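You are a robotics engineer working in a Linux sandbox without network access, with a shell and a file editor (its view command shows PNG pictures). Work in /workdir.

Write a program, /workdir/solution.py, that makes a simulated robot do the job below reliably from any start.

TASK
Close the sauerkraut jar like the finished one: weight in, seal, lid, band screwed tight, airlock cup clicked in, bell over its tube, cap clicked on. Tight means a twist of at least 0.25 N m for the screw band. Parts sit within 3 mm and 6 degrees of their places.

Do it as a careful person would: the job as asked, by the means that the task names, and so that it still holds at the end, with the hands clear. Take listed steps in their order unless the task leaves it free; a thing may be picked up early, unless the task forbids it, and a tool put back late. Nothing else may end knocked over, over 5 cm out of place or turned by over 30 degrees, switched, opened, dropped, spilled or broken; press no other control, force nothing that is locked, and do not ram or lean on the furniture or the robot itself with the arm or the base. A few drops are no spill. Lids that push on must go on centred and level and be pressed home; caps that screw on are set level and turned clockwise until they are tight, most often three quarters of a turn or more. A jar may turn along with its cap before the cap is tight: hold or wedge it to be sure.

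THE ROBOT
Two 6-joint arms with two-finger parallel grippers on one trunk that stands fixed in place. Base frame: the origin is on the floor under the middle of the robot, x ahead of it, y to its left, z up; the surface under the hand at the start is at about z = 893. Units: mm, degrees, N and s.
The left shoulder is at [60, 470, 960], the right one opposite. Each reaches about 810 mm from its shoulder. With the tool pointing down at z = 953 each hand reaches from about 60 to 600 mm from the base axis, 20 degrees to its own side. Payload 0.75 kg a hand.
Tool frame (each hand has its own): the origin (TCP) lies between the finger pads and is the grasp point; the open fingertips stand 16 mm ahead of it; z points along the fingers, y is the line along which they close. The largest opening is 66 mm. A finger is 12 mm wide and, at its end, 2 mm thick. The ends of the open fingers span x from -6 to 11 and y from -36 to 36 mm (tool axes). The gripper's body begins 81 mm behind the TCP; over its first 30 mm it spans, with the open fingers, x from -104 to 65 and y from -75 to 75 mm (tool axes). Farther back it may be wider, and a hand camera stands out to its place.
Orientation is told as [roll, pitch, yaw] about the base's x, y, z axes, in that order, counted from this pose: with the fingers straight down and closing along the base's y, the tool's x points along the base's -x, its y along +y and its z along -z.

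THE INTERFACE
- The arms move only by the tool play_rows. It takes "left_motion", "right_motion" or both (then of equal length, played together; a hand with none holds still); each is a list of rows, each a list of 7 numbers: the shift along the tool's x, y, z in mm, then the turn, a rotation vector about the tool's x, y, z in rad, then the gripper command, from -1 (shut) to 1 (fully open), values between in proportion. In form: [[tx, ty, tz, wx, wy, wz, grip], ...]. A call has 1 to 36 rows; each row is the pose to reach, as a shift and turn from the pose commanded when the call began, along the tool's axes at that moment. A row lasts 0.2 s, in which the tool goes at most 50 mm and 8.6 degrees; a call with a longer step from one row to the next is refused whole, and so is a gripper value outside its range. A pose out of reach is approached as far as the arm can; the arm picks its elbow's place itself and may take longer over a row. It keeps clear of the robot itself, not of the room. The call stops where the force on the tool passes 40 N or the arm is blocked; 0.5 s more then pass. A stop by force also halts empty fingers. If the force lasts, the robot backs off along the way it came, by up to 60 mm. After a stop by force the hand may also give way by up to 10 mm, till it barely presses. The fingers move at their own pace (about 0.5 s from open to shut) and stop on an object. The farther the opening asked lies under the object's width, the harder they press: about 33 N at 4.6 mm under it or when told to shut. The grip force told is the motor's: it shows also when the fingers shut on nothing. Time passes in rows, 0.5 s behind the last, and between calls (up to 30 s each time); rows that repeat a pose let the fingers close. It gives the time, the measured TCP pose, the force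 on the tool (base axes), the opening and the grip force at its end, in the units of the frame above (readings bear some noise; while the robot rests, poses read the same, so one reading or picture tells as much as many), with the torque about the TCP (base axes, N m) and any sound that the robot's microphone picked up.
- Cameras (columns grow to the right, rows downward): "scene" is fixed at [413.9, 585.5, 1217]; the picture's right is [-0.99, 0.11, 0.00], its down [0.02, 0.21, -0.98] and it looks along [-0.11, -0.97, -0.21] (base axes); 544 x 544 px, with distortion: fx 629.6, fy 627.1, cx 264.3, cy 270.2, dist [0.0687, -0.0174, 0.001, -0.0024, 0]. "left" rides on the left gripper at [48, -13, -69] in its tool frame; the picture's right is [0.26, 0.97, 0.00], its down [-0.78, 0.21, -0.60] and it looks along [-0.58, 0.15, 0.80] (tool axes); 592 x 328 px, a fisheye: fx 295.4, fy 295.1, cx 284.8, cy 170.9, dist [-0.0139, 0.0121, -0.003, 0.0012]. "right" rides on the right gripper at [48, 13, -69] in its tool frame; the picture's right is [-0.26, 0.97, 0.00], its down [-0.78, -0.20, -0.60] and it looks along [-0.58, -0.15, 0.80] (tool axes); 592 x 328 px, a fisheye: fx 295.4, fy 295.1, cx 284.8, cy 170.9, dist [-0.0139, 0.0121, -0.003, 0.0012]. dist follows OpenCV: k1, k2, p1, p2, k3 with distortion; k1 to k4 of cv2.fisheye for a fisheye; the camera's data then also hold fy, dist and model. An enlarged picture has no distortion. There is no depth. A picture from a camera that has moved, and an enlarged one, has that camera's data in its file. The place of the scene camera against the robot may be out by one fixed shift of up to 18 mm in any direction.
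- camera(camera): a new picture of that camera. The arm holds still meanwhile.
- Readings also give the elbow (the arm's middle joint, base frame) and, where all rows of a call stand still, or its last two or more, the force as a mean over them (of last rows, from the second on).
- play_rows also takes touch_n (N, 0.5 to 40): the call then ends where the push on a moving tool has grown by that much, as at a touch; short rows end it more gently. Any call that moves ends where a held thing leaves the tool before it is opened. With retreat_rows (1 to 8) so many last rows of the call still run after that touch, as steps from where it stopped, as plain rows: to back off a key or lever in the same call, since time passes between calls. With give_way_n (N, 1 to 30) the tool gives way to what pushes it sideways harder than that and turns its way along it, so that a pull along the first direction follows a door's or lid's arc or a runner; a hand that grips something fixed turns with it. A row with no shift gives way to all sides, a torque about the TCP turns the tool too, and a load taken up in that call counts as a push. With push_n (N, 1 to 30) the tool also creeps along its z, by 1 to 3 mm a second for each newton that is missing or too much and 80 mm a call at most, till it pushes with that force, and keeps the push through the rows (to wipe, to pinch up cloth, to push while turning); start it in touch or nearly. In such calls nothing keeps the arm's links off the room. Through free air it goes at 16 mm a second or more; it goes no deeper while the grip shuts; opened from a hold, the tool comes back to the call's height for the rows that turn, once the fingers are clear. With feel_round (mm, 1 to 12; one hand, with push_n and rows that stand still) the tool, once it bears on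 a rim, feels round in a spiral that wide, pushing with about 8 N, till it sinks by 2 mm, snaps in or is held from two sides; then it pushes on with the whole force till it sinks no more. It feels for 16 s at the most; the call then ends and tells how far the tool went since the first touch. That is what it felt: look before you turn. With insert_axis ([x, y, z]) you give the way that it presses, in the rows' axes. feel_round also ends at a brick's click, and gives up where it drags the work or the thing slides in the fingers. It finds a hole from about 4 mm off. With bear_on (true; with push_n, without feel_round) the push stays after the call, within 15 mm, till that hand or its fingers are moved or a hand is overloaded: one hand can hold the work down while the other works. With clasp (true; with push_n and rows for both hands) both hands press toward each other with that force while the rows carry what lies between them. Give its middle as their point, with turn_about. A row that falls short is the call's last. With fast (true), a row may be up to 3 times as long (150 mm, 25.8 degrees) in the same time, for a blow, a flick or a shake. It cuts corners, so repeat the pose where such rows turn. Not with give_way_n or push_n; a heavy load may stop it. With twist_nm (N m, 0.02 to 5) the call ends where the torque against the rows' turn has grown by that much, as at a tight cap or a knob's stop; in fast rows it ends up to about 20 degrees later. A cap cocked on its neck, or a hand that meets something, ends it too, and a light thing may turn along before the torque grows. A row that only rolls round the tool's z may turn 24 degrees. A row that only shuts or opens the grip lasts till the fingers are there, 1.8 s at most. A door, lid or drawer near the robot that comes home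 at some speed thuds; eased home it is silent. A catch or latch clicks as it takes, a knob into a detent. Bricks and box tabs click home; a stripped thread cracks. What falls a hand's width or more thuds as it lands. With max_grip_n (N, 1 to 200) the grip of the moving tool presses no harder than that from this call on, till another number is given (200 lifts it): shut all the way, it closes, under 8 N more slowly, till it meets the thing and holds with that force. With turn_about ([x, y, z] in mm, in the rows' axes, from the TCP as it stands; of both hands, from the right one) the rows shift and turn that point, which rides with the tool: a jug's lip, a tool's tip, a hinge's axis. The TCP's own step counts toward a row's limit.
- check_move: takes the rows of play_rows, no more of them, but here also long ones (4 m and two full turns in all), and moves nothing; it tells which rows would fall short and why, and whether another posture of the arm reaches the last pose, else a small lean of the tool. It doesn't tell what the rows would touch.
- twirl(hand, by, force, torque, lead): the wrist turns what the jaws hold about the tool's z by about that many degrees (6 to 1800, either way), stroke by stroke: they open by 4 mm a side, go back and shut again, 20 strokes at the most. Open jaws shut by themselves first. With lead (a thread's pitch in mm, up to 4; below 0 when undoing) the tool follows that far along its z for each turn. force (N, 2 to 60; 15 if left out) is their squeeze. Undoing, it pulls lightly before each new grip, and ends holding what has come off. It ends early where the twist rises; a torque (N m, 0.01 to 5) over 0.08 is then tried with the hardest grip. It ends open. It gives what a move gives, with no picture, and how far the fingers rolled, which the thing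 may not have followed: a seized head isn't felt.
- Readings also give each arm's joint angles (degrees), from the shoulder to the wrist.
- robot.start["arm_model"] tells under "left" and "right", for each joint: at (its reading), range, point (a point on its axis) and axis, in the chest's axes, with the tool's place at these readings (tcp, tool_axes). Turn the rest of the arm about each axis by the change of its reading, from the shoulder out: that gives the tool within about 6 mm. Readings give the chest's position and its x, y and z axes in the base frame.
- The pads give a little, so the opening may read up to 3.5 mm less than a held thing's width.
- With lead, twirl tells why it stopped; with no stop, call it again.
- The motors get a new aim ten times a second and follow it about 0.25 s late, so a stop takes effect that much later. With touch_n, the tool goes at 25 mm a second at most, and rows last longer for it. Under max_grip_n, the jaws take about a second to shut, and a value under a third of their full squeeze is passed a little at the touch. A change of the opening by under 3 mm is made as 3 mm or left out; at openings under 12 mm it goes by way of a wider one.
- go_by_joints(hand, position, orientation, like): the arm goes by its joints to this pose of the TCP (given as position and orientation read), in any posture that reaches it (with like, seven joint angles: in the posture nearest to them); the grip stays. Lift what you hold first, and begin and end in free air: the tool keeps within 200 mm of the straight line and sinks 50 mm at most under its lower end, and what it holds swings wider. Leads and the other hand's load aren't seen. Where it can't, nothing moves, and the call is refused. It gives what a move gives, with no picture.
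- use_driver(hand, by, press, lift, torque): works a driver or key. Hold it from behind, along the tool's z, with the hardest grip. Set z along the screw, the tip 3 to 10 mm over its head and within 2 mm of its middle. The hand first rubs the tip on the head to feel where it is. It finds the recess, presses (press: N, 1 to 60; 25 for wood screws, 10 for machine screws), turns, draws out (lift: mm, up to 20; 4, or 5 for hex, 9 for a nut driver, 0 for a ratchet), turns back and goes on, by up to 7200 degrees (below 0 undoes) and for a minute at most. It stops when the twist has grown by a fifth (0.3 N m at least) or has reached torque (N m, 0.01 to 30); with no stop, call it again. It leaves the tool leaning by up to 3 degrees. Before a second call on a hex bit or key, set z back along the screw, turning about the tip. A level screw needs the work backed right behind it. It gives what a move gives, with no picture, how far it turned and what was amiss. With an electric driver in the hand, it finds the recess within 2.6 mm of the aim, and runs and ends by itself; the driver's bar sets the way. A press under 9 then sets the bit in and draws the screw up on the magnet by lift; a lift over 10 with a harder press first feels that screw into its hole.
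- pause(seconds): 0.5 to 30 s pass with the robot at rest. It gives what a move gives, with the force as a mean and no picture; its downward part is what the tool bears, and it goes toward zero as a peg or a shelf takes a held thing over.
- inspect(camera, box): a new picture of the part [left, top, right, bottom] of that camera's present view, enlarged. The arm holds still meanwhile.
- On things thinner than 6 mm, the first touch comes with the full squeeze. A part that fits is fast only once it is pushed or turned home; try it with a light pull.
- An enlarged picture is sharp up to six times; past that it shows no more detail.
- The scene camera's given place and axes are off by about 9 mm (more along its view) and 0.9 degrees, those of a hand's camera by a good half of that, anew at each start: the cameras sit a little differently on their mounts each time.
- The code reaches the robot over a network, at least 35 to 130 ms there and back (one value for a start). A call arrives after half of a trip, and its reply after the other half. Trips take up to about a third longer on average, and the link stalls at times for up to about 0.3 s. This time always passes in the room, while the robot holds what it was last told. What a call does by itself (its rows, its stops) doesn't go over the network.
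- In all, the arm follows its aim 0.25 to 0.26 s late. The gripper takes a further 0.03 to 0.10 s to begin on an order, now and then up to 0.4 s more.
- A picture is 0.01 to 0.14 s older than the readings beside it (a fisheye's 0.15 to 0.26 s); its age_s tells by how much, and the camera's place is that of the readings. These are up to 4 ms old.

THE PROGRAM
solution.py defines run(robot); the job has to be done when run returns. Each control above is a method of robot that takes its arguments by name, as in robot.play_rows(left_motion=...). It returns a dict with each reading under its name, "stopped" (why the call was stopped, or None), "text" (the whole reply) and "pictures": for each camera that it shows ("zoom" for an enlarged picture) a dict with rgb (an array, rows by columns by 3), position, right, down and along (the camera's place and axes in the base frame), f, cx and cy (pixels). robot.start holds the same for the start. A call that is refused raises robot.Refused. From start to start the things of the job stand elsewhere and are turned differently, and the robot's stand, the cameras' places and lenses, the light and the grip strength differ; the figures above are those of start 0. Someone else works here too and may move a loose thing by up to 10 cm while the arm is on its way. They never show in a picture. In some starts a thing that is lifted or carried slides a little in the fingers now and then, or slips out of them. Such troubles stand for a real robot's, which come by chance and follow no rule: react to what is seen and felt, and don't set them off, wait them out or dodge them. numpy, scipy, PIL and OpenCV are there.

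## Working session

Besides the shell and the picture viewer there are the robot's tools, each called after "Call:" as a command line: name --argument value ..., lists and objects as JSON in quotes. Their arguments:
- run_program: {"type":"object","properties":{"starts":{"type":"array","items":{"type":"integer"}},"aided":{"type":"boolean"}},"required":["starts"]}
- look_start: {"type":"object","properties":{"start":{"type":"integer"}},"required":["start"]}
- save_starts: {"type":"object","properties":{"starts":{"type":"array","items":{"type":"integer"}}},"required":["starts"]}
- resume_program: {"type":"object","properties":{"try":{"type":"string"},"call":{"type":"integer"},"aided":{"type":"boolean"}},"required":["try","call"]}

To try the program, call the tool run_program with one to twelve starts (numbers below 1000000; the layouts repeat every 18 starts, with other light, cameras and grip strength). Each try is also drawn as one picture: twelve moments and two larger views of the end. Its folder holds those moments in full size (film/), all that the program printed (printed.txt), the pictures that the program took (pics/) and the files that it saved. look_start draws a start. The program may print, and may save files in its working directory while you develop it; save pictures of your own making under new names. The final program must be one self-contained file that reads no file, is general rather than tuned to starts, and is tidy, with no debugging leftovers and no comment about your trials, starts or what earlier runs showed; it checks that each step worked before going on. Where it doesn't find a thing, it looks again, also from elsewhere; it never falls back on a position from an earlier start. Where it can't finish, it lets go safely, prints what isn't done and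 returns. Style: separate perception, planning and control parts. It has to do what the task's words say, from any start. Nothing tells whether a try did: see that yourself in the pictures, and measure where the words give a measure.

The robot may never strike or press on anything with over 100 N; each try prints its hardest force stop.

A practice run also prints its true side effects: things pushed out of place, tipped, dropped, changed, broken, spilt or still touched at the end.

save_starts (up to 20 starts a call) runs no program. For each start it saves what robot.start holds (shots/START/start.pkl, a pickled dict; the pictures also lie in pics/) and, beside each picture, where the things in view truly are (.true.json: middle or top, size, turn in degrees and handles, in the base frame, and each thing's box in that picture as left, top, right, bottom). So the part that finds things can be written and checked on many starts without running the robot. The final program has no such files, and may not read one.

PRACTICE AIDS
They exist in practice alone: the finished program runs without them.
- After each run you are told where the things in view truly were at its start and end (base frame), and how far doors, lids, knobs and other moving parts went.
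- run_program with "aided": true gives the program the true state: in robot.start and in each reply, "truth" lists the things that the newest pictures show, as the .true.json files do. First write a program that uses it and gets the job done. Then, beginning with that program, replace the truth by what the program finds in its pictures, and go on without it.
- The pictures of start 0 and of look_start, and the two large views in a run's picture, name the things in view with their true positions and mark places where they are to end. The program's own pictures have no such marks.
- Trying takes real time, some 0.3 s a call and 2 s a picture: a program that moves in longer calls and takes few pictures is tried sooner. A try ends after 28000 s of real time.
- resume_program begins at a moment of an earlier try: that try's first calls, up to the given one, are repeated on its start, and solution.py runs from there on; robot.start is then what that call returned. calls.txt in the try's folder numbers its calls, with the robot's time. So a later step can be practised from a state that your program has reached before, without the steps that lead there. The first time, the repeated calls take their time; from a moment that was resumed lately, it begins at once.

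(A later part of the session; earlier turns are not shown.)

Call:
resume_program --try "075_start148" --call 401 --aided true

```text
start 148: the program crashed; ended at 661 s after 1 calls; force stops 0; side effects: none; picture: runs/078_start148/film.png
truly, at the start (base frame, mm): sauerkraut jar middle [442.0, 103.0, 955.0], turned -153.0 degrees; pickle weight middle [331.0, 58.0, 906.0], turned -137.0 degrees; jar seal middle [337.0, 182.0, 898.0], turned 14.0 degrees; airlock lid middle [380.0, -105.0, 904.0], turned -93.0 degrees; airlock bell middle [375.0, -8.0, 908.0], turned -175.0 degrees; screw band middle [455.0, 211.0, 902.0], turned -173.0 degrees; airlock cup middle [555.0, 175.0, 910.0], turned 110.0 degrees; dust cap middle [490.0, 8.0, 899.0], turned 25.0 degrees; waffle iron lid middle [470.0, -248.0, 982.0], turned to -0.0 degrees (shut 0.0, open 100.0); airlock stand middle [532.0, 210.0, 903.0], turned -180.0 degrees; waffle iron middle [470.0, -265.0, 929.0], turned -180.0 degrees; finished kraut jar middle [620.0, 70.0, 992.0], turned -135.0 degrees; vacuum pump knob middle [700.0, -340.0, 1099.0], slid to -0.0 (shut 0.0, open 26.0); vacuum canister lid middle [700.0, -333.0, 1042.0], turned to -0.0 degrees (shut 0.0, open 102.0); waffle iron dial middle [528.0, -162.0, 929.0], turned to 0.0 degrees (shut 0.0, open 90.0)
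truly, at the end (base frame, mm): sauerkraut jar middle [399.0, 102.0, 955.0], turned -166.0 degrees; pickle weight middle [401.0, 103.0, 996.0], turned -150.0 degrees; airlock lid middle [399.0, 102.0, 1026.0], turned -90.0 degrees; airlock bell middle [398.0, 102.0, 1061.0], turned 137.0 degrees; screw band middle [399.0, 102.0, 1016.0], turned -6.0 degrees; airlock cup middle [399.0, 102.0, 1055.0], turned 82.0 degrees; dust cap middle [490.0, 8.0, 899.0], turned 25.0 degrees; airlock stand middle [532.0, 211.0, 903.0], turned -180.0 degrees; finished kraut jar middle [620.0, 70.0, 992.0], turned -135.0 degrees; waffle iron lid middle [470.0, -248.0, 982.0], turned to -0.0 degrees (shut 0.0, open 100.0); waffle iron middle [470.0, -265.0, 929.0], turned -180.0 degrees; waffle iron dial middle [528.0, -162.0, 929.0], turned to 0.0 degrees (shut 0.0, open 90.0); batter jug middle [634.0, -59.0, 943.0], turned 110.0 degrees
truly, parts that move: waffle iron lid turns from 0 (shut) to 100 (open) degrees: -0 at the start, -0 to -0 on the way, -0 at the end; vacuum pump knob slides from 0 (shut) to 26 (open) mm: -0 at the start, -0 to -0 on the way, -0 at the end; vacuum canister lid turns from 0 (shut) to 102 (open) degrees: -0 at the start, -0 to -0 on the way, -0 at the end; waffle iron dial turns from 0 (shut) to 90 (open) degrees: 0 at the start, 0 to 0 on the way, 0 at the end; top baking drawer slides from 0 (shut) to 392 (open) mm: 0 at the start, 0 to 0 on the way, 0 at the end
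sauerkraut jar [399.0, 102.0, 955.0] 0 [893.0, 1018.0]
airlock bell [398.0, 102.0, 1061.0] 0 [1046.0, 1077.0]
airlock cup [399.0, 102.0, 1055.0] 0 [1023.0, 1088.0]
dust cap [490.0, 8.0, 899.0] 0 [893.0, 905.0]
Traceback (most recent call last):
  File "solution.py", line 6, in run
    print(r["left_position"], r["left_orientation"], r["right_position"], r["right_orientation"])
          ~^^^^^^^^^^^^^^^^^
KeyError: 'left_position'
```

```bash
cd /workdir && cp good_075.py solution.py
```

```text
(no output)
```

```bash
cd /workdir && cmp good_075.py solution.py && echo same; ls runs | tail -4; cat > probe2.py <<'EOF'
def run(robot):
    r = robot.camera(camera="scene")
    for t in r["truth"]:
        if t["name"] in ("sauerkraut jar", "airlock cup", "airlock bell", "dust cap"):
            print(t["name"], t["centre"], t["tilt"], t["foot_top_z"])
EOF
ls runs/075_start148/pics | grep png | tail -22
```

```text
same
076_start148
076_start149
077_start148
078_start148
433_zoom.png
438_zoom.png
441_zoom.png
445_zoom.png
449_zoom.png
452_zoom.png
464_zoom.png
466_zoom.png
472_zoom.png
477_zoom.png
479_zoom.png
487_zoom.png
489_zoom.png
491_zoom.png
493_zoom.png
494_zoom.png
501_zoom.png
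503_zoom.png
505_zoom.png
509_zoom.png
511_zoom.png
513_zoom.png
```

```bash
cd /workdir && cat mont.py; grep -n "def sway" -A22 src/c_perception.py; grep -n "def find_afar" -A22 src/c_perception.py; grep -n "def watch" -A22 src/e_control.py; grep -n "def release_height" -A25 src/d_planning.py; grep -n "def plan_entry" -A45 src/d_planning.py
```

```text
import sys,cv2,numpy as np
def mont(ims,out,cols=4,w=None):
    ims=[cv2.imread(f) if isinstance(f,str) else f for f in ims]
    if w: ims=[cv2.resize(i,(w,int(i.shape[0]*w/i.shape[1])),interpolation=cv2.INTER_AREA if w<i.shape[1] else cv2.INTER_CUBIC) for i in ims]
    H=max(i.shape[0] for i in ims); W=max(i.shape[1] for i in ims)
    n=len(ims); rows=(n+cols-1)//cols
    M=np.zeros((rows*H,min(cols,n)*W,3),np.uint8)
    for k,i in enumerate(ims):
        M[k//cols*H:k//cols*H+i.shape[0],k%cols*W:k%cols*W+i.shape[1]]=i
    cv2.imwrite(out,M)
if __name__=='__main__':
    import os
    fs=sys.argv[4:]
    ims=[]
    for f in fs:
        i=cv2.imread(f); cv2.putText(i,os.path.basename(f)[:-4],(4,16),0,0.55,(255,0,255),2); ims.append(i)
    mont(ims,sys.argv[1],int(sys.argv[2]),int(sys.argv[3]) or None)
352:def sway(view, before):
353-    """How far (mm) a body's top has tipped aside since an earlier picture from the same place; zero if that is unclear."""
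354-    fit = best_fit(view, before, Doubt(3, 1.5))
355-    show(view, fit, (), "sway")
356-    return (fit.axis - before.axis) * (1, 1, 0) * before.height * (before.good() and fit.good())
357-
358-
359-def presence(view, body, others):
360-    """How much of a body's silhouette has the body's colours; it tends to one where little of it is in sight."""
361-    pixels = np.mgrid[:view.size[0]:4, :view.size[1]:4].T.reshape(-1, 2)
362-    rays, eye = view.rays(pixels), view.pose.p
363-    colours = body.colours_seen(eye, rays)
364-    colours[nearest(others, eye, rays) < body.depth(eye[None], rays, clear=True)] = ""
365-    likeness = [view.likeness(colour)[tuple(pixels[colours == colour].T[::-1])] for colour in set(colours) - {"", "white", "glass"}]
366-    return float((np.concatenate([[], *likeness]).sum() + 30) / (sum(map(len, likeness)) + 30))
367-
368-
369-def plan_view(views, images, cells, height, blank):
370-    """The mean of these images over the views, on a level plane; it tends to blank where few views show a cell."""
371-    points, total, count = np.dstack([cells, np.full(cells.shape[:2], height)]), 0.5 * blank, 0.5
372-    for view, image in zip(views, images):
373-        total, count = total + view.read(image * view.shown, points), count + view.read(view.shown, points)
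374-    return (total / count).astype(np.float32)
346:def find_afar(view, body):
347-    """Fit a body in a picture of the fixed camera, whose place is only roughly known."""
348-    rough = best_fit(view, acquire(view, body, (), 35)[1], Doubt(20, 1.5))
349-    return refine(view, rough, Doubt(3, 1.5), reaches=(4, 3, 3, 3))
350-
351-
352-def sway(view, before):
353-    """How far (mm) a body's top has tipped aside since an earlier picture from the same place; zero if that is unclear."""
354-    fit = best_fit(view, before, Doubt(3, 1.5))
355-    show(view, fit, (), "sway")
356-    return (fit.axis - before.axis) * (1, 1, 0) * before.height * (before.good() and fit.good())
357-
358-
359-def presence(view, body, others):
360-    """How much of a body's silhouette has the body's colours; it tends to one where little of it is in sight."""
361-    pixels = np.mgrid[:view.size[0]:4, :view.size[1]:4].T.reshape(-1, 2)
362-    rays, eye = view.rays(pixels), view.pose.p
363-    colours = body.colours_seen(eye, rays)
364-    colours[nearest(others, eye, rays) < body.depth(eye[None], rays, clear=True)] = ""
365-    likeness = [view.likeness(colour)[tuple(pixels[colours == colour].T[::-1])] for colour in set(colours) - {"", "white", "glass"}]
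366-    return float((np.concatenate([[], *likeness]).sum() + 30) / (sum(map(len, likeness)) + 30))
367-
368-
47:    def watch(self, body):
48-        """An enlarged picture of an upright body from the fixed camera."""
49-        whole = View(self.start["pictures"]["scene"], camera_pose(self.start["pictures"]["scene"]))
50-        ends = whole.project([body.point(-30), body.point(body.height + 20)])
51-        side = int(np.clip(np.ptp(ends[:, 1]), 64, whole.size.min()))
52-        corner = np.clip(ends.mean(0) - side / 2, 0, whole.size - side).astype(int)
53-        picture = self.call("inspect", camera="scene", box=[*corner.tolist(), *(corner + side).tolist()])["pictures"]["zoom"]
54-        cast = whole.cast()
55-        return View(picture, camera_pose(picture), 1.0 if cast is None else cast)
56-
57-
58-class Arm:
59-    """Moves one arm in true (calibrated) coordinates."""
60-    ROWS = 36
61-    STIFFNESS = np.array([43.0, 255.0, 230.0, 40.0, 55.0, 10.0])  # N m per radian
62-
63-    def __init__(self, link, hand):
64-        self.link, self.hand, self.reply = link, hand, link.start
65-        self.kinematics = Kinematics(link.start, hand)
66-        self.camera = Camera(link.start, hand, self.kinematics)
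67-        self.command, self.slack, self.adrift = read_pose(link.start, hand), Slack(), False
68-        self.opening, self.load, self.held, self.grasp = FULL_OPENING, None, None, None
69-        self.side, self.burden = 1 if hand == "left" else -1, 0.0
330:def release_height(jar, load, axes, opening, name):
331-    """The lowest height of a load's foot at which the opened fingers are still clear of the jar."""
332-    fingers, height = np.concatenate(both_fingers(FINGER_POINTS, opening)), jar.height + 2
333-    lowest = RESTS[name] + DROPS.get(name, 0) + 1
334-    while height > lowest and jar.distance(load_pose(load, axes, jar.point(height - 0.5)).apply(fingers)).min() > 1.5:
335-        height -= 0.5
336-    return height
337-
338-
339-# Ways onto the jar, as steps: the shift toward the part's low edge, its height over the jar's top, and its tilt.
340-STRAIGHT_IN = ((0, 3, 0),)
341-# Band and cap have little play. The low edge is hooked over the rim below, which centres the part as it swings level.
342-HOOKED_IN = {"band": ((3.5, -7, 7), (3.5, -13.5, 7), (-1.5, -15, 6), (-1.5, -18, 3), (0, -21, 0)),
343-             "cap": ((6, 3, 14), (6, 1, 14), (-2.5, 0, 12), (-2.5, -3, 6), (-1, -6, 1))}
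344-AIM_SHIFTS = (0, -1.5, 1.5, -3, 3)
345-
346-
347-def plan_entry(space, arm, axes, jar, height, misses):
348-    """Poses that lead the load from just over the jar down to a height; None if the arm can't take them.
349-
350-    After misses (how far off it went), the aim is shifted along the line of sight, where pictures tell least."""
351-    found, hinge = [], unit(axes[:, 1] * (1, 1, 0))
352-    ahead = np.cross(hinge, UP)
353-    centre = jar.base + (AIM_SHIFTS[len(misses) % len(AIM_SHIFTS)] * np.sign(misses[0] @ ahead) * ahead if misses else 0)
354-    for side in (1, -1) if arm.held in HOOKED_IN else (1,):
355-        poses = []
347:def plan_entry(space, arm, axes, jar, height, misses):
348-    """Poses that lead the load from just over the jar down to a height; None if the arm can't take them.
349-
350-    After misses (how far off it went), the aim is shifted along the line of sight, where pictures tell least."""
351-    found, hinge = [], unit(axes[:, 1] * (1, 1, 0))
352-    ahead = np.cross(hinge, UP)
353-    centre = jar.base + (AIM_SHIFTS[len(misses) % len(AIM_SHIFTS)] * np.sign(misses[0] @ ahead) * ahead if misses else 0)
354-    for side in (1, -1) if arm.held in HOOKED_IN else (1,):
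355-        poses = []
356-        for shift, over, tilt in (*HOOKED_IN.get(arm.held, STRAIGHT_IN), (0, height - jar.height, 0)):
357-            foot = centre + (jar.height + over) * UP + side * shift * ahead
358-            poses.append(load_pose(arm.load, axes, foot).turned(spin(hinge, side * tilt), foot))
359-        found.append((posture_cost(space, arm.kinematics, [poses[0], poses[-1]], arm.width, ("jar",), arm.load), poses))
360-    found = cheapest(found)
361-    return found[len(misses) % len(found)][1] if found else None
362-
363-
364-class Grasp:
365-    """A way to take a part, kept in the part's resting frame."""
366-
367-    def __init__(self, arm, hold, body, pose):
368-        self.arm, self.hold, self.body, self.relative = arm, hold, body, resting_frame(body).inverse() @ pose
369-
370-    def pose(self, body):
371-        return resting_frame(body) @ self.relative
372-
373-    def skew(self, load):
374-        """How far (degrees) the part has turned in the fingers."""
375-        return angle_between(self.pose(self.body).R @ load.axis, self.body.axis)
376-
377-
378-def grasp_cost(space, kinematics, pose, hold, name):
379-    poses, target = [pose, stand_off(pose), stand_off(pose, CLOSE_OFF), lifted(kinematics, pose, 20)], (name,)
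380-    openings = [hold.opening, FULL_OPENING, max(hold.opening, CLOSE_OPENING), hold.width]
381-    if pose.p[2] > space.scene.table + 80:
382-        fingers, target = pose.apply(np.concatenate(both_fingers(FINGER_POINTS, hold.opening))), (name, "jar")
383-        if space.bodies["jar"].distance(fingers).min() < 0.5:
384-            return np.inf
385-    return posture_cost(space, kinematics, poses, openings, target)
386-
387-
388-def onward_cost(space, arm, load, axes, opening):
389-    """The cost of setting a load on the jar. The tilt of a clear one can't be told if the camera sees it end-on."""
390-    slant = angle_between(load.axis, load.middle() - arm.camera.mount.p)
391-    end_on = max(45 - min(slant, 180 - slant), 0) * load.shapes[0].clear
392-    return next((cost + 0.8 * end_on for cost, _ in plan_settings(space, arm.kinematics, load, axes, opening)), np.inf)
```

```bash
cd /workdir && P=runs/075_start148/pics; python3 mont.py /tmp/m.png 4 380 $P/487_zoom.png $P/489_zoom.png $P/491_zoom.png $P/493_zoom.png $P/494_zoom.png $P/501_zoom.png $P/503_zoom.png $P/505_zoom.png $P/509_zoom.png $P/511_zoom.png $P/513_zoom.png; cp probe2.py solution.py
```

```text
(no output)
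```

View /tmp/m.png

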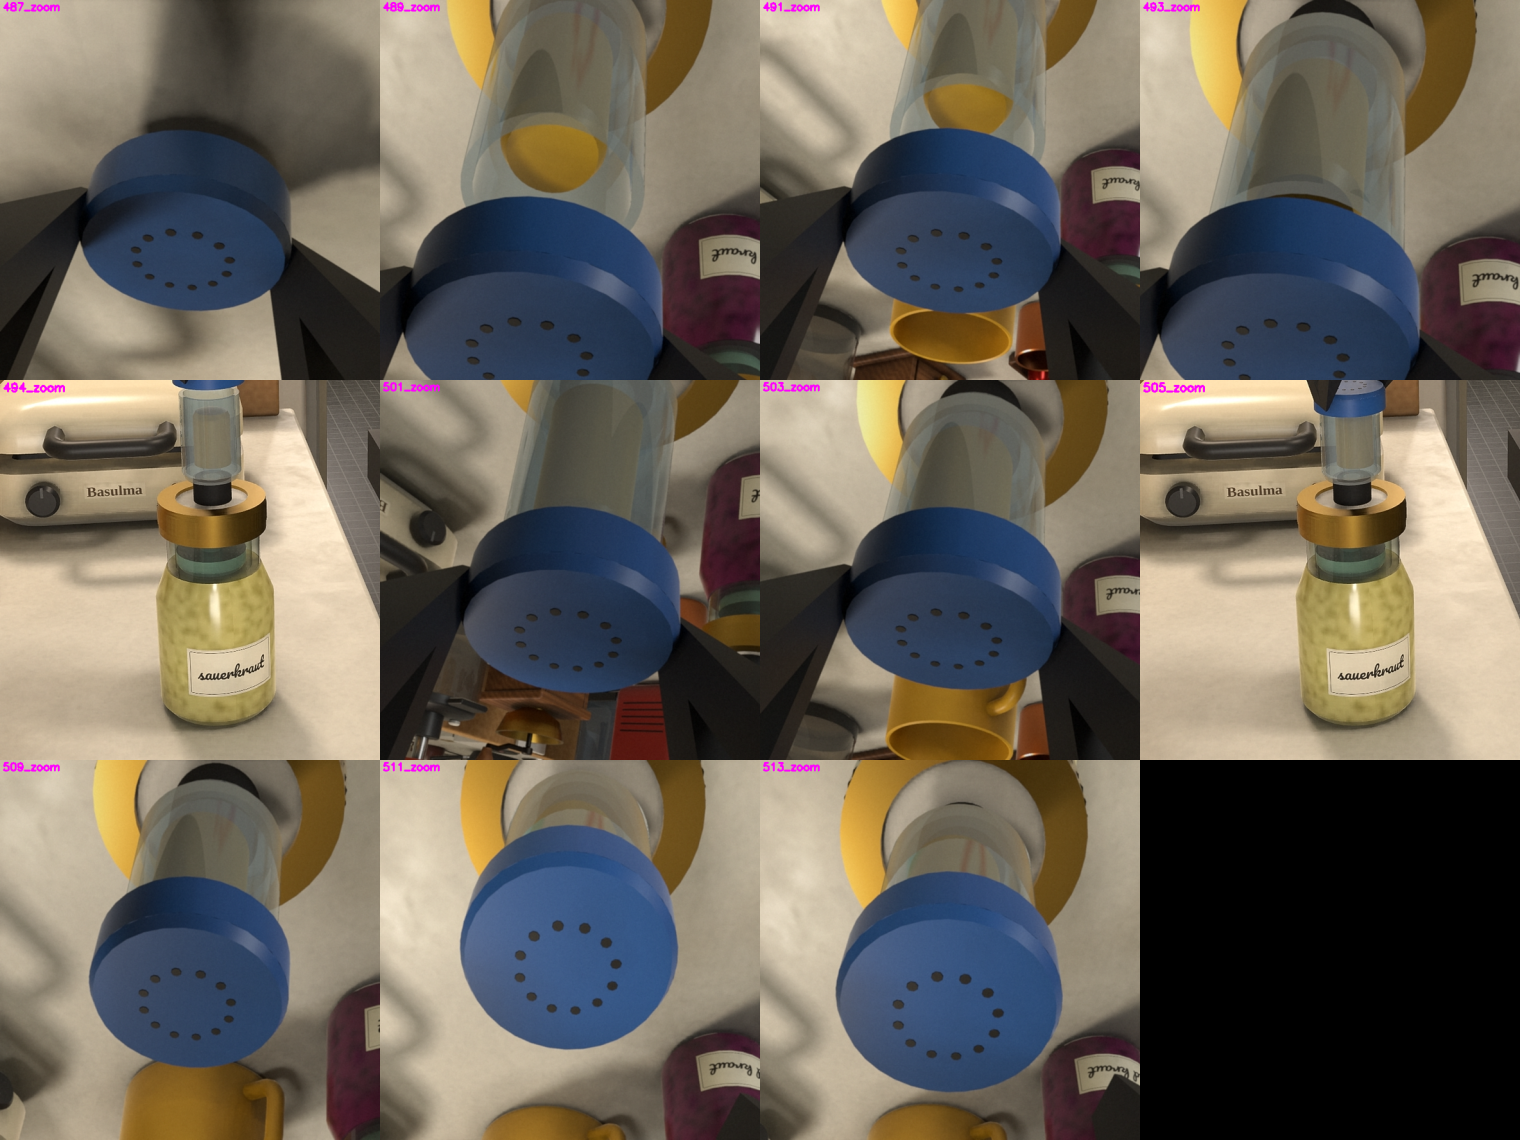

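Call:
resume_program --try "075_start148" --call 462 --aided true

```text
start 148: the program ran to its end; ended at 764 s after 1 calls; force stops 0; side effects: none; picture: runs/079_start148/film.png
truly, at the start (base frame, mm): sauerkraut jar middle [442.0, 103.0, 955.0], turned -153.0 degrees; pickle weight middle [331.0, 58.0, 906.0], turned -137.0 degrees; jar seal middle [337.0, 182.0, 898.0], turned 14.0 degrees; airlock lid middle [380.0, -105.0, 904.0], turned -93.0 degrees; airlock bell middle [375.0, -8.0, 908.0], turned -175.0 degrees; screw band middle [455.0, 211.0, 902.0], turned -173.0 degrees; airlock cup middle [555.0, 175.0, 910.0], turned 110.0 degrees; dust cap middle [490.0, 8.0, 899.0], turned 25.0 degrees; waffle iron lid middle [470.0, -248.0, 982.0], turned to -0.0 degrees (shut 0.0, open 100.0); airlock stand middle [532.0, 210.0, 903.0], turned -180.0 degrees; waffle iron middle [470.0, -265.0, 929.0], turned -180.0 degrees; finished kraut jar middle [620.0, 70.0, 992.0], turned -135.0 degrees; vacuum pump knob middle [700.0, -340.0, 1099.0], slid to -0.0 (shut 0.0, open 26.0); vacuum canister lid middle [700.0, -333.0, 1042.0], turned to -0.0 degrees (shut 0.0, open 102.0); waffle iron dial middle [528.0, -162.0, 929.0], turned to 0.0 degrees (shut 0.0, open 90.0)
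truly, at the end (base frame, mm): sauerkraut jar middle [399.0, 102.0, 955.0], turned -166.0 degrees; pickle weight middle [401.0, 103.0, 996.0], turned -150.0 degrees; airlock lid middle [399.0, 102.0, 1026.0], turned -90.0 degrees; airlock bell middle [398.0, 102.0, 1061.0], turned 137.0 degrees; screw band middle [399.0, 102.0, 1016.0], turned -6.0 degrees; airlock cup middle [399.0, 102.0, 1055.0], turned 82.0 degrees; dust cap middle [399.0, 102.0, 1085.0], turned -24.0 degrees; airlock stand middle [532.0, 211.0, 903.0], turned -180.0 degrees; finished kraut jar middle [620.0, 70.0, 992.0], turned -135.0 degrees; waffle iron lid middle [470.0, -248.0, 982.0], turned to -0.0 degrees (shut 0.0, open 100.0); waffle iron middle [470.0, -265.0, 929.0], turned -180.0 degrees; waffle iron dial middle [528.0, -162.0, 929.0], turned to 0.0 degrees (shut 0.0, open 90.0); batter jug middle [634.0, -59.0, 943.0], turned 110.0 degrees; top baking drawer middle [540.0, 56.0, 743.0], slid to 0.0 (shut 0.0, open 392.0)
truly, parts that move: waffle iron lid turns from 0 (shut) to 100 (open) degrees: -0 at the start, -0 to -0 on the way, -0 at the end; vacuum pump knob slides from 0 (shut) to 26 (open) mm: -0 at the start, -0 to -0 on the way, -0 at the end; vacuum canister lid turns from 0 (shut) to 102 (open) degrees: -0 at the start, -0 to -0 on the way, -0 at the end; waffle iron dial turns from 0 (shut) to 90 (open) degrees: 0 at the start, 0 to 0 on the way, 0 at the end; top baking drawer slides from 0 (shut) to 392 (open) mm: 0 at the start, 0 to 0 on the way, 0 at the end; second baking drawer slides from 0 (shut) to 392 (open) mm: 0 at the start, 0 to 0 on the way, 0 at the end
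sauerkraut jar [399.0, 102.0, 955.0] 0 [893.0, 1018.0]
airlock bell [398.0, 102.0, 1061.0] 0 [1046.0, 1077.0]
airlock cup [399.0, 102.0, 1055.0] 0 [1023.0, 1088.0]
dust cap [399.0, 102.0, 1085.0] 0 [1079.0, 1091.0]
```

```bash
cd /workdir && cp good_075.py solution.py
```

```text
(no output)
```

```bash
cd /workdir && cat > solution.py <<'EOF'
def run(robot):
    print({k: v for k, v in robot.start.items() if k.startswith("left_") or k.startswith("right_")})
    r = robot.camera(camera="scene")
    for t in r["truth"]:
        if t["name"] in ("sauerkraut jar", "airlock cup", "airlock bell", "dust cap"):
            print(t["name"], t["centre"], t["tilt"], t["foot_top_z"])
EOF
cp solution.py probe2.py; grep -n "def bear" -A32 src/e_control.py; grep -n "def pressing_pose" -B2 -A30 src/d_planning.py; grep -n "PRESSES" src/*.py
```

```text
171:    def bear(self, rest, force, point, aside, rows=4):
172-        """From a command at rest, have a point of the tool bear with a force.
173-
174-        Waist and wrist, which have the least friction, urge the point aside by (x, y) mm."""
175-        start, goal = self.kinematics.solve(self.command)[0], self.kinematics.solve(rest)[0] + self.wind_up(force, point)
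176-        goal[[0, 4]] += np.linalg.solve(self.kinematics.rates(self.angles, point)[:2, [0, 4]], aside)
177-        rows = max(rows, int(np.abs(goal - start).max() / 3))
178-        return self.send([self.kinematics.pose(start + (goal - start) * k / rows) for k in range(1, rows + 1)])
179-
180-    def roll(self, degrees, step, lead=0.0, **options):
181-        """Turn the tool about itself, clockwise as seen from behind, and follow a thread with this lead (mm)."""
182-        turns = np.linspace(0, degrees, int(np.ceil(abs(degrees) / step)) + 1)[1:]
183-        return self.send([self.command @ Pose((0, 0, lead * by / 360), spin(UP, by)) for by in turns], **options)
184-
185-    def grip(self, opening, **options):
186-        self.opening = opening
187-        self.send([self.command] * 2, **options)
188-
189-    def look(self, points):
190-        """An enlarged picture of the space round these points."""
191-        picture = self.link.call("inspect", camera=self.hand, box=self.camera.box(self.pose, points))["pictures"]["zoom"]
192-        return self.camera.view(picture, self.width, self.load)
193-
194-    def look_at(self, body, margin):
195-        return self.look(body.middle() + (body.hull() - body.middle()) * (1.1 + margin / body.radius))
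196-
197-    def look_round(self):
198-        """The camera's whole picture."""
199-        picture = self.link.call("camera", camera=self.hand)["pictures"][self.hand]
200-        view = self.camera.view(picture, self.width, self.load, WideView)
201-        cast = view.cast()
202-        if cast is not None:
203-            self.camera.casts.append(cast)
580-
581-
582:def pressing_pose(axes, point):
583-    return Pose(point - axes @ lowest_tip(axes), axes)
584-
585-
586-def plan_pressing(space, arms):
587-    """(cost, arm, axes) for pressing down on the middle of the jar's top with the shut fingertips."""
588-    jar, found = space.bodies["jar"], []
589-    for arm, lean in itertools.product(arms, range(12, 37, 3)):
590-        axes = tool_axes(heading_of(jar.base - arm.kinematics.shoulder), lean)
591-        poses = [pressing_pose(axes, jar.point(jar.height + gap)) for gap in (-15, 22)]
592-        found.append((lean + posture_cost(space, arm.kinematics, poses, FULL_OPENING, ("jar",)), arm, axes))
593-    return cheapest(found)
src/d_planning.py:579:PRESSES = {"seal": (9.5, 44.0), "lid": (8.0, 40.0), "cup": (52.5, 0.0), "cap": (12.0, 0.0)}
src/f_task.py:584:        (_, arm, axes), jar, (height, opening) = plans[0], self.bodies["jar"], PRESSES[name]
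```

Call:
resume_program --try "075_start148" --call 478 --aided true

```text
start 148: the program ran to its end; ended at 789 s after 1 calls; force stops 0; side effects: pk cap is still touched; picture: runs/080_start148/film.png
truly, at the start (base frame, mm): sauerkraut jar middle [442.0, 103.0, 955.0], turned -153.0 degrees; pickle weight middle [331.0, 58.0, 906.0], turned -137.0 degrees; jar seal middle [337.0, 182.0, 898.0], turned 14.0 degrees; airlock lid middle [380.0, -105.0, 904.0], turned -93.0 degrees; airlock bell middle [375.0, -8.0, 908.0], turned -175.0 degrees; screw band middle [455.0, 211.0, 902.0], turned -173.0 degrees; airlock cup middle [555.0, 175.0, 910.0], turned 110.0 degrees; dust cap middle [490.0, 8.0, 899.0], turned 25.0 degrees; waffle iron lid middle [470.0, -248.0, 982.0], turned to -0.0 degrees (shut 0.0, open 100.0); airlock stand middle [532.0, 210.0, 903.0], turned -180.0 degrees; waffle iron middle [470.0, -265.0, 929.0], turned -180.0 degrees; finished kraut jar middle [620.0, 70.0, 992.0], turned -135.0 degrees; vacuum pump knob middle [700.0, -340.0, 1099.0], slid to -0.0 (shut 0.0, open 26.0); vacuum canister lid middle [700.0, -333.0, 1042.0], turned to -0.0 degrees (shut 0.0, open 102.0); waffle iron dial middle [528.0, -162.0, 929.0], turned to 0.0 degrees (shut 0.0, open 90.0)
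truly, at the end (base frame, mm): sauerkraut jar middle [399.0, 102.0, 955.0], turned -166.0 degrees; pickle weight middle [401.0, 103.0, 996.0], turned -150.0 degrees; airlock lid middle [399.0, 102.0, 1026.0], turned -90.0 degrees; airlock bell middle [398.0, 102.0, 1061.0], turned 137.0 degrees; screw band middle [399.0, 102.0, 1016.0], turned -6.0 degrees; airlock cup middle [398.0, 102.0, 1055.0], turned 82.0 degrees; dust cap middle [398.0, 102.0, 1084.0], turned -24.0 degrees; finished kraut jar middle [620.0, 70.0, 992.0], turned -135.0 degrees; airlock stand middle [532.0, 211.0, 903.0], turned -180.0 degrees; waffle iron dial middle [528.0, -162.0, 929.0], turned to 0.0 degrees (shut 0.0, open 90.0); batter jug middle [634.0, -59.0, 943.0], turned 110.0 degrees; waffle iron lid middle [470.0, -248.0, 982.0], turned to -0.0 degrees (shut 0.0, open 100.0); waffle iron middle [470.0, -265.0, 929.0], turned -180.0 degrees; top baking drawer middle [540.0, 56.0, 743.0], slid to 0.0 (shut 0.0, open 392.0)
truly, parts that move: waffle iron lid turns from 0 (shut) to 100 (open) degrees: -0 at the start, -0 to -0 on the way, -0 at the end; vacuum pump knob slides from 0 (shut) to 26 (open) mm: -0 at the start, -0 to -0 on the way, -0 at the end; vacuum canister lid turns from 0 (shut) to 102 (open) degrees: -0 at the start, -0 to -0 on the way, -0 at the end; waffle iron dial turns from 0 (shut) to 90 (open) degrees: 0 at the start, 0 to 0 on the way, 0 at the end; top baking drawer slides from 0 (shut) to 392 (open) mm: 0 at the start, 0 to 0 on the way, 0 at the end
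{'left_position': [401.5, 98.9, 1106.5], 'left_orientation': [0.8, -15.0, -47.0], 'left_contact_force': [1.7, -2.6, 17.1], 'left_wrist_torque': [0.2, 0.25, -0.04], 'left_grip_width': 0.0, 'left_finger_force': 25.6, 'left_joint angles': [47.8, 21.1, 0.0, 53.1, -1.0, 90.7, 0.7], 'left_elbow': [169.9, 348.9, 1218.0], 'right_position': [225.1, -409.5, 1165.2], 'right_orientation': [-3.0, -0.1, 19.8], 'right_contact_force': [-0.1, 0.0, -0.1], 'right_wrist_torque': [-0.03, 0.05, -0.04], 'right_grip_width': 65.9, 'right_finger_force': 0.0, 'right_joint angles': [23.5, -30.4, 0.0, 97.7, -3.2, 112.8, 2.4], 'right_elbow': [-32.0, -510.0, 1248.9]}
sauerkraut jar [399.0, 102.0, 955.0] 0 [893.0, 1018.0]
airlock bell [398.0, 102.0, 1061.0] 0 [1045.0, 1077.0]
airlock cup [398.0, 102.0, 1055.0] 0 [1022.0, 1088.0]
dust cap [398.0, 102.0, 1084.0] 0 [1077.0, 1090.0]
```

```bash
cd /workdir && cp good_075.py solution.py
```

```text
(no output)
```

```bash
cd /workdir && cp probe2.py solution.py
```

```text
(no output)
```

Call:
resume_program --try "075_start148" --call 479 --aided true

```text
start 148: the program ran to its end; ended at 792 s after 1 calls; force stops 0; side effects: none; picture: runs/081_start148/film.png
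truly, at the start (base frame, mm): sauerkraut jar middle [442.0, 103.0, 955.0], turned -153.0 degrees; pickle weight middle [331.0, 58.0, 906.0], turned -137.0 degrees; jar seal middle [337.0, 182.0, 898.0], turned 14.0 degrees; airlock lid middle [380.0, -105.0, 904.0], turned -93.0 degrees; airlock bell middle [375.0, -8.0, 908.0], turned -175.0 degrees; screw band middle [455.0, 211.0, 902.0], turned -173.0 degrees; airlock cup middle [555.0, 175.0, 910.0], turned 110.0 degrees; dust cap middle [490.0, 8.0, 899.0], turned 25.0 degrees; waffle iron lid middle [470.0, -248.0, 982.0], turned to -0.0 degrees (shut 0.0, open 100.0); airlock stand middle [532.0, 210.0, 903.0], turned -180.0 degrees; waffle iron middle [470.0, -265.0, 929.0], turned -180.0 degrees; finished kraut jar middle [620.0, 70.0, 992.0], turned -135.0 degrees; vacuum pump knob middle [700.0, -340.0, 1099.0], slid to -0.0 (shut 0.0, open 26.0); vacuum canister lid middle [700.0, -333.0, 1042.0], turned to -0.0 degrees (shut 0.0, open 102.0); waffle iron dial middle [528.0, -162.0, 929.0], turned to 0.0 degrees (shut 0.0, open 90.0)
truly, at the end (base frame, mm): sauerkraut jar middle [399.0, 102.0, 955.0], turned -166.0 degrees; pickle weight middle [401.0, 103.0, 996.0], turned -150.0 degrees; airlock lid middle [399.0, 102.0, 1026.0], turned -90.0 degrees; airlock bell middle [398.0, 102.0, 1061.0], turned 137.0 degrees; screw band middle [399.0, 102.0, 1016.0], turned -6.0 degrees; airlock cup middle [398.0, 102.0, 1055.0], turned 82.0 degrees; dust cap middle [398.0, 102.0, 1084.0], turned -24.0 degrees; finished kraut jar middle [620.0, 70.0, 992.0], turned -135.0 degrees; airlock stand middle [532.0, 211.0, 903.0], turned -180.0 degrees; waffle iron dial middle [528.0, -162.0, 929.0], turned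 to 0.0 degrees (shut 0.0, open 90.0); batter jug middle [634.0, -59.0, 943.0], turned 110.0 degrees; waffle iron lid middle [470.0, -248.0, 982.0], turned to -0.0 degrees (shut 0.0, open 100.0); waffle iron middle [470.0, -265.0, 929.0], turned -180.0 degrees; top baking drawer middle [540.0, 56.0, 743.0], slid to 0.0 (shut 0.0, open 392.0)
truly, parts that move: waffle iron lid turns from 0 (shut) to 100 (open) degrees: -0 at the start, -0 to -0 on the way, -0 at the end; vacuum pump knob slides from 0 (shut) to 26 (open) mm: -0 at the start, -0 to -0 on the way, -0 at the end; vacuum canister lid turns from 0 (shut) to 102 (open) degrees: -0 at the start, -0 to -0 on the way, -0 at the end; waffle iron dial turns from 0 (shut) to 90 (open) degrees: 0 at the start, 0 to 0 on the way, 0 at the end; top baking drawer slides from 0 (shut) to 392 (open) mm: 0 at the start, 0 to 0 on the way, 0 at the end
{'left_position': [401.2, 99.1, 1106.9], 'left_orientation': [0.8, -14.8, -47.0], 'left_contact_force': [-1.4, 0.2, -2.9], 'left_wrist_torque': [-0.17, -0.24, -0.01], 'left_grip_width': 0.0, 'left_finger_force': 25.6, 'left_joint angles': [47.8, 21.3, 0.0, 52.8, -1.0, 91.1, 0.7], 'left_elbow': [169.9, 347.9, 1218.0], 'right_position': [225.1, -409.5, 1165.2], 'right_orientation': [-3.0, -0.1, 19.8], 'right_contact_force': [-0.1, 0.0, -0.1], 'right_wrist_torque': [-0.03, 0.05, -0.04], 'right_grip_width': 65.9, 'right_finger_force': 0.0, 'right_joint angles': [23.5, -30.4, 0.0, 97.7, -3.2, 112.8, 2.4], 'right_elbow': [-32.0, -510.0, 1248.9]}
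sauerkraut jar [399.0, 102.0, 955.0] 0 [893.0, 1018.0]
airlock bell [398.0, 102.0, 1061.0] 0 [1046.0, 1077.0]
airlock cup [398.0, 102.0, 1055.0] 0 [1023.0, 1088.0]
dust cap [398.0, 102.0, 1084.0] 0 [1078.0, 1090.0]
```

Call:
resume_program --try "075_start148" --call 480 --aided true

```text
start 148: the program ran to its end; ended at 793 s after 1 calls; force stops 0; side effects: none; picture: runs/082_start148/film.png
truly, at the start (base frame, mm): sauerkraut jar middle [442.0, 103.0, 955.0], turned -153.0 degrees; pickle weight middle [331.0, 58.0, 906.0], turned -137.0 degrees; jar seal middle [337.0, 182.0, 898.0], turned 14.0 degrees; airlock lid middle [380.0, -105.0, 904.0], turned -93.0 degrees; airlock bell middle [375.0, -8.0, 908.0], turned -175.0 degrees; screw band middle [455.0, 211.0, 902.0], turned -173.0 degrees; airlock cup middle [555.0, 175.0, 910.0], turned 110.0 degrees; dust cap middle [490.0, 8.0, 899.0], turned 25.0 degrees; waffle iron lid middle [470.0, -248.0, 982.0], turned to -0.0 degrees (shut 0.0, open 100.0); airlock stand middle [532.0, 210.0, 903.0], turned -180.0 degrees; waffle iron middle [470.0, -265.0, 929.0], turned -180.0 degrees; finished kraut jar middle [620.0, 70.0, 992.0], turned -135.0 degrees; vacuum pump knob middle [700.0, -340.0, 1099.0], slid to -0.0 (shut 0.0, open 26.0); vacuum canister lid middle [700.0, -333.0, 1042.0], turned to -0.0 degrees (shut 0.0, open 102.0); waffle iron dial middle [528.0, -162.0, 929.0], turned to 0.0 degrees (shut 0.0, open 90.0)
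truly, at the end (base frame, mm): sauerkraut jar middle [399.0, 102.0, 955.0], turned -166.0 degrees; pickle weight middle [401.0, 103.0, 996.0], turned -150.0 degrees; airlock lid middle [399.0, 102.0, 1026.0], turned -90.0 degrees; airlock bell middle [398.0, 102.0, 1061.0], turned 137.0 degrees; screw band middle [399.0, 102.0, 1016.0], turned -6.0 degrees; airlock cup middle [399.0, 102.0, 1055.0], turned 82.0 degrees; dust cap middle [399.0, 102.0, 1084.0], turned -24.0 degrees; finished kraut jar middle [620.0, 70.0, 992.0], turned -135.0 degrees; airlock stand middle [532.0, 211.0, 903.0], turned -180.0 degrees; waffle iron lid middle [470.0, -248.0, 982.0], turned to -0.0 degrees (shut 0.0, open 100.0); waffle iron dial middle [528.0, -162.0, 929.0], turned to 0.0 degrees (shut 0.0, open 90.0); batter jug middle [634.0, -59.0, 943.0], turned 110.0 degrees; waffle iron middle [470.0, -265.0, 929.0], turned -180.0 degrees; top baking drawer middle [540.0, 56.0, 743.0], slid to 0.0 (shut 0.0, open 392.0)
truly, parts that move: waffle iron lid turns from 0 (shut) to 100 (open) degrees: -0 at the start, -0 to -0 on the way, -0 at the end; vacuum pump knob slides from 0 (shut) to 26 (open) mm: -0 at the start, -0 to -0 on the way, -0 at the end; vacuum canister lid turns from 0 (shut) to 102 (open) degrees: -0 at the start, -0 to -0 on the way, -0 at the end; waffle iron dial turns from 0 (shut) to 90 (open) degrees: 0 at the start, 0 to 0 on the way, 0 at the end; top baking drawer slides from 0 (shut) to 392 (open) mm: 0 at the start, 0 to 0 on the way, 0 at the end
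{'left_position': [401.0, 98.7, 1132.7], 'left_orientation': [0.5, -14.9, -46.9], 'left_contact_force': [2.1, -3.8, 3.2], 'left_wrist_torque': [0.2, 0.09, 0.02], 'left_grip_width': 0.0, 'left_finger_force': 25.6, 'left_joint angles': [47.7, 24.0, 0.0, 43.3, -0.7, 97.9, 0.7], 'left_elbow': [178.9, 339.9, 1210.0], 'right_position': [225.1, -409.5, 1165.2], 'right_orientation': [-3.0, -0.1, 19.8], 'right_contact_force': [-0.1, 0.0, -0.1], 'right_wrist_torque': [-0.02, 0.05, -0.04], 'right_grip_width': 65.9, 'right_finger_force': 0.0, 'right_joint angles': [23.5, -30.4, 0.0, 97.7, -3.2, 112.8, 2.4], 'right_elbow': [-32.0, -510.0, 1248.9]}
sauerkraut jar [399.0, 102.0, 955.0] 0 [893.0, 1018.0]
airlock bell [398.0, 102.0, 1061.0] 0 [1046.0, 1077.0]
airlock cup [399.0, 102.0, 1055.0] 0 [1023.0, 1088.0]
dust cap [399.0, 102.0, 1084.0] 0 [1078.0, 1090.0]
```

```bash
cd /workdir && cp good_075.py solution.py; sed -n 58,170p src/e_control.py
```

```text
class Arm:
    """Moves one arm in true (calibrated) coordinates."""
    ROWS = 36
    STIFFNESS = np.array([43.0, 255.0, 230.0, 40.0, 55.0, 10.0])  # N m per radian

    def __init__(self, link, hand):
        self.link, self.hand, self.reply = link, hand, link.start
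        self.kinematics = Kinematics(link.start, hand)
        self.camera = Camera(link.start, hand, self.kinematics)
        self.command, self.slack, self.adrift = read_pose(link.start, hand), Slack(), False
        self.opening, self.load, self.held, self.grasp = FULL_OPENING, None, None, None
        self.side, self.burden = 1 if hand == "left" else -1, 0.0

    def reading(self, name):
        return self.reply[f"{self.hand}_{name}"]

    @property
    def angles(self):
        return self.kinematics.solve(read_pose(self.reply, self.hand))[0] + self.camera.offsets

    @property
    def pose(self):
        return self.kinematics.pose(self.angles)

    @property
    def width(self):
        return self.reading("grip_width")

    def send(self, poses, **options):
        """Play poses of the robot's own reckoning as rows. Returns why it stopped, or None."""
        grip = float(np.clip(2 * self.opening / FULL_OPENING - 1, -1, 1))
        for first in range(0, len(poses), self.ROWS):
            part, back = poses[first:first + self.ROWS], self.command.inverse()
            rows = [[*step.p.tolist(), *turn_of(step.R).tolist(), grip] for step in (back @ pose for pose in part)]
            self.reply = self.link.call("play_rows", **{self.hand + "_motion": rows}, **options)
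            self.command = part[-1]
            if self.reply["stopped"]:
                # The robot's aim is now somewhere near the place it has got to; the next free move tells where.
                self.command, self.adrift = read_pose(self.reply, self.hand), True
                return self.reply["stopped"]
        return None

    def follow(self, path, urge=0.0, free=False):
        """Go through a list of joint angles, leading each joint by its slack. Returns why it stopped, or None.

        A path is free if it ends with hand and load touching nothing."""
        start = last = self.angles
        ways, turned_at, aims = np.zeros(6), start.copy(), []
        offsets = self.camera.offsets - self.wind_up(self.burden * UP, PAD)
        for angles in path:
            new = np.where(np.abs(angles - last) > 0.03, np.sign(angles - last), ways)
            turned_at = np.where(new != ways, last, turned_at)
            last = np.where(np.abs(angles - last) > 0.03, angles, last)
            ways = new
            aims.append(angles - offsets + self.slack.lead(ways) + urge)
        lead = self.slack.lead(ways) + urge
        aims += [aims[-1], aims[-1], path[-1] - offsets + self.slack.lead(0.3 * ways)]
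        poses = [self.command]
        for aim in aims:
            poses += steps(poses[-1], self.kinematics.pose(aim), 45, 8)
        stopped = self.send(poses[1:])
        self.slack.doubt(min(0.3, 0.02 + 0.01 * np.abs(self.angles - start).max()))
        distance, angle = self.pose.gap(self.kinematics.pose(path[-1]))
        if not stopped and (distance > 25 or angle > 10):
            self.command, self.slack, self.adrift = read_pose(self.reply, self.hand), Slack(), True
            return "off its course"
        if self.adrift and not stopped and (free or not self.load and self.opening > self.width - 1):
            self.command = self.kinematics.pose(self.angles - offsets + self.slack.lead(0.3 * ways))
            self.adrift = False
        elif not stopped and not self.adrift:
            self.slack.learn(path[-1] + lead - self.angles, ways, self.angles - turned_at)
        return stopped

    @contextlib.contextmanager
    def out_of_routine(self, burden=0.0):
        """For moves that mislead about the joints' slack: those near the shoulder, and those with a heavy burden (N)."""
        slack, self.burden = copy.deepcopy(self.slack), burden
        try:
            yield
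        finally:
            self.slack, self.burden = slack, 0.0

    def slide(self, *goals, speed):
        """Go straight to each of these poses, by at most speed mm a row."""
        poses = [self.pose]
        for goal in goals:
            poses += steps(poses[-1], goal, speed, min(6, 0.6 * speed))
        return self.follow([self.kinematics.solve(pose)[0] for pose in poses[1:]])

    def settle(self, goal, point=FINGERTIPS, tolerance=0.7, tries=5, height=1.0):
        """Nudge the joints till a point of the tool is where the goal has it. Returns the miss (mm).

        A miss in height counts by the given share. A joint that sticks is urged on harder each time,
        and after many tries a somewhat wider miss will do."""
        weights, urge = np.array([1, 1, height, 0.5, 0.5, 0.5]), np.zeros(6)
        for attempt in range(tries + 1):
            pose, before = self.pose, self.angles
            miss = weights * np.r_[goal.apply(point) - pose.apply(point), np.degrees(turn_of(goal.R @ pose.R.T))]
            excess = max(np.linalg.norm(miss[:3]) / tolerance, np.linalg.norm(miss[3:]) / 0.75)
            if attempt == tries or excess < max(1, attempt / 6):
                return float(np.linalg.norm(miss[:3]))
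            change = joint_nudge(weights[:, None] * self.kinematics.rates(before, point), miss)
            urge *= urge * change > 0
            self.follow([before + change], urge)
            trace("nudge", *np.r_[change, urge, self.angles - before])
            stuck = (self.angles - before) * np.sign(change) < 0.06
            urge = np.clip(stuck * (urge + np.clip(change, -0.35, 0.35)), -0.7, 0.7)

    def wind_up(self, force, point):
        """How far (degrees) the joints' springs have to be wound up for a point of the tool to bear with a force."""
        torques = np.degrees(self.kinematics.rates(self.angles, point)[:3].T @ force) / 1000
        return np.degrees(torques / self.STIFFNESS)
```

```bash
cd /workdir && cp probe2.py solution.py
```

```text
(no output)
```

Call:
resume_program --try "075_start148" --call 482 --aided true

```text
start 148: the program ran to its end; ended at 799 s after 1 calls; force stops 0; side effects: none; picture: runs/083_start148/film.png
truly, at the start (base frame, mm): sauerkraut jar middle [442.0, 103.0, 955.0], turned -153.0 degrees; pickle weight middle [331.0, 58.0, 906.0], turned -137.0 degrees; jar seal middle [337.0, 182.0, 898.0], turned 14.0 degrees; airlock lid middle [380.0, -105.0, 904.0], turned -93.0 degrees; airlock bell middle [375.0, -8.0, 908.0], turned -175.0 degrees; screw band middle [455.0, 211.0, 902.0], turned -173.0 degrees; airlock cup middle [555.0, 175.0, 910.0], turned 110.0 degrees; dust cap middle [490.0, 8.0, 899.0], turned 25.0 degrees; waffle iron lid middle [470.0, -248.0, 982.0], turned to -0.0 degrees (shut 0.0, open 100.0); airlock stand middle [532.0, 210.0, 903.0], turned -180.0 degrees; waffle iron middle [470.0, -265.0, 929.0], turned -180.0 degrees; finished kraut jar middle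 [620.0, 70.0, 992.0], turned -135.0 degrees; vacuum pump knob middle [700.0, -340.0, 1099.0], slid to -0.0 (shut 0.0, open 26.0); vacuum canister lid middle [700.0, -333.0, 1042.0], turned to -0.0 degrees (shut 0.0, open 102.0); waffle iron dial middle [528.0, -162.0, 929.0], turned to 0.0 degrees (shut 0.0, open 90.0)
truly, at the end (base frame, mm): sauerkraut jar middle [399.0, 102.0, 955.0], turned -166.0 degrees; pickle weight middle [401.0, 103.0, 996.0], turned -150.0 degrees; airlock lid middle [399.0, 102.0, 1026.0], turned -90.0 degrees; airlock bell middle [398.0, 102.0, 1061.0], turned 137.0 degrees; screw band middle [399.0, 102.0, 1016.0], turned -6.0 degrees; airlock cup middle [399.0, 102.0, 1055.0], turned 82.0 degrees; dust cap middle [399.0, 102.0, 1084.0], turned -24.0 degrees; waffle iron lid middle [470.0, -248.0, 982.0], turned to -0.0 degrees (shut 0.0, open 100.0); waffle iron middle [470.0, -265.0, 929.0], turned -180.0 degrees; airlock stand middle [532.0, 211.0, 903.0], turned -180.0 degrees
truly, parts that move: waffle iron lid turns from 0 (shut) to 100 (open) degrees: -0 at the start, -0 to -0 on the way, -0 at the end; vacuum pump knob slides from 0 (shut) to 26 (open) mm: -0 at the start, -0 to -0 on the way, -0 at the end; vacuum canister lid turns from 0 (shut) to 102 (open) degrees: -0 at the start, -0 to -0 on the way, -0 at the end; waffle iron dial turns from 0 (shut) to 90 (open) degrees: 0 at the start, 0 to 0 on the way, 0 at the end; top baking drawer slides from 0 (shut) to 392 (open) mm: 0 at the start, 0 to 0 on the way, 0 at the end
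{'left_position': [222.4, 400.3, 1159.3], 'left_orientation': [-0.2, -0.9, -20.2], 'left_contact_force': [0.7, -1.6, 3.2], 'left_wrist_torque': [0.01, 0.08, -0.02], 'left_grip_width': 65.9, 'left_finger_force': 0.1, 'left_joint angles': [23.1, -31.3, 0.0, 99.4, 0.2, 111.0, 2.9], 'left_elbow': [-36.1, 510.9, 1247.0], 'right_position': [225.1, -409.5, 1165.2], 'right_orientation': [-3.0, -0.1, 19.8], 'right_contact_force': [-0.1, 0.0, -0.1], 'right_wrist_torque': [-0.02, 0.05, -0.04], 'right_grip_width': 65.9, 'right_finger_force': 0.0, 'right_joint angles': [23.5, -30.4, 0.0, 97.7, -3.2, 112.8, 2.4], 'right_elbow': [-32.0, -510.0, 1248.9]}
sauerkraut jar [399.0, 102.0, 955.0] 0 [893.0, 1018.0]
airlock bell [398.0, 102.0, 1061.0] 0 [1046.0, 1077.0]
airlock cup [399.0, 102.0, 1055.0] 0 [1023.0, 1088.0]
dust cap [399.0, 102.0, 1084.0] 0 [1078.0, 1090.0]
```

```bash
cd /workdir && cp good_075.py solution.py
```

```text
(no output)
```

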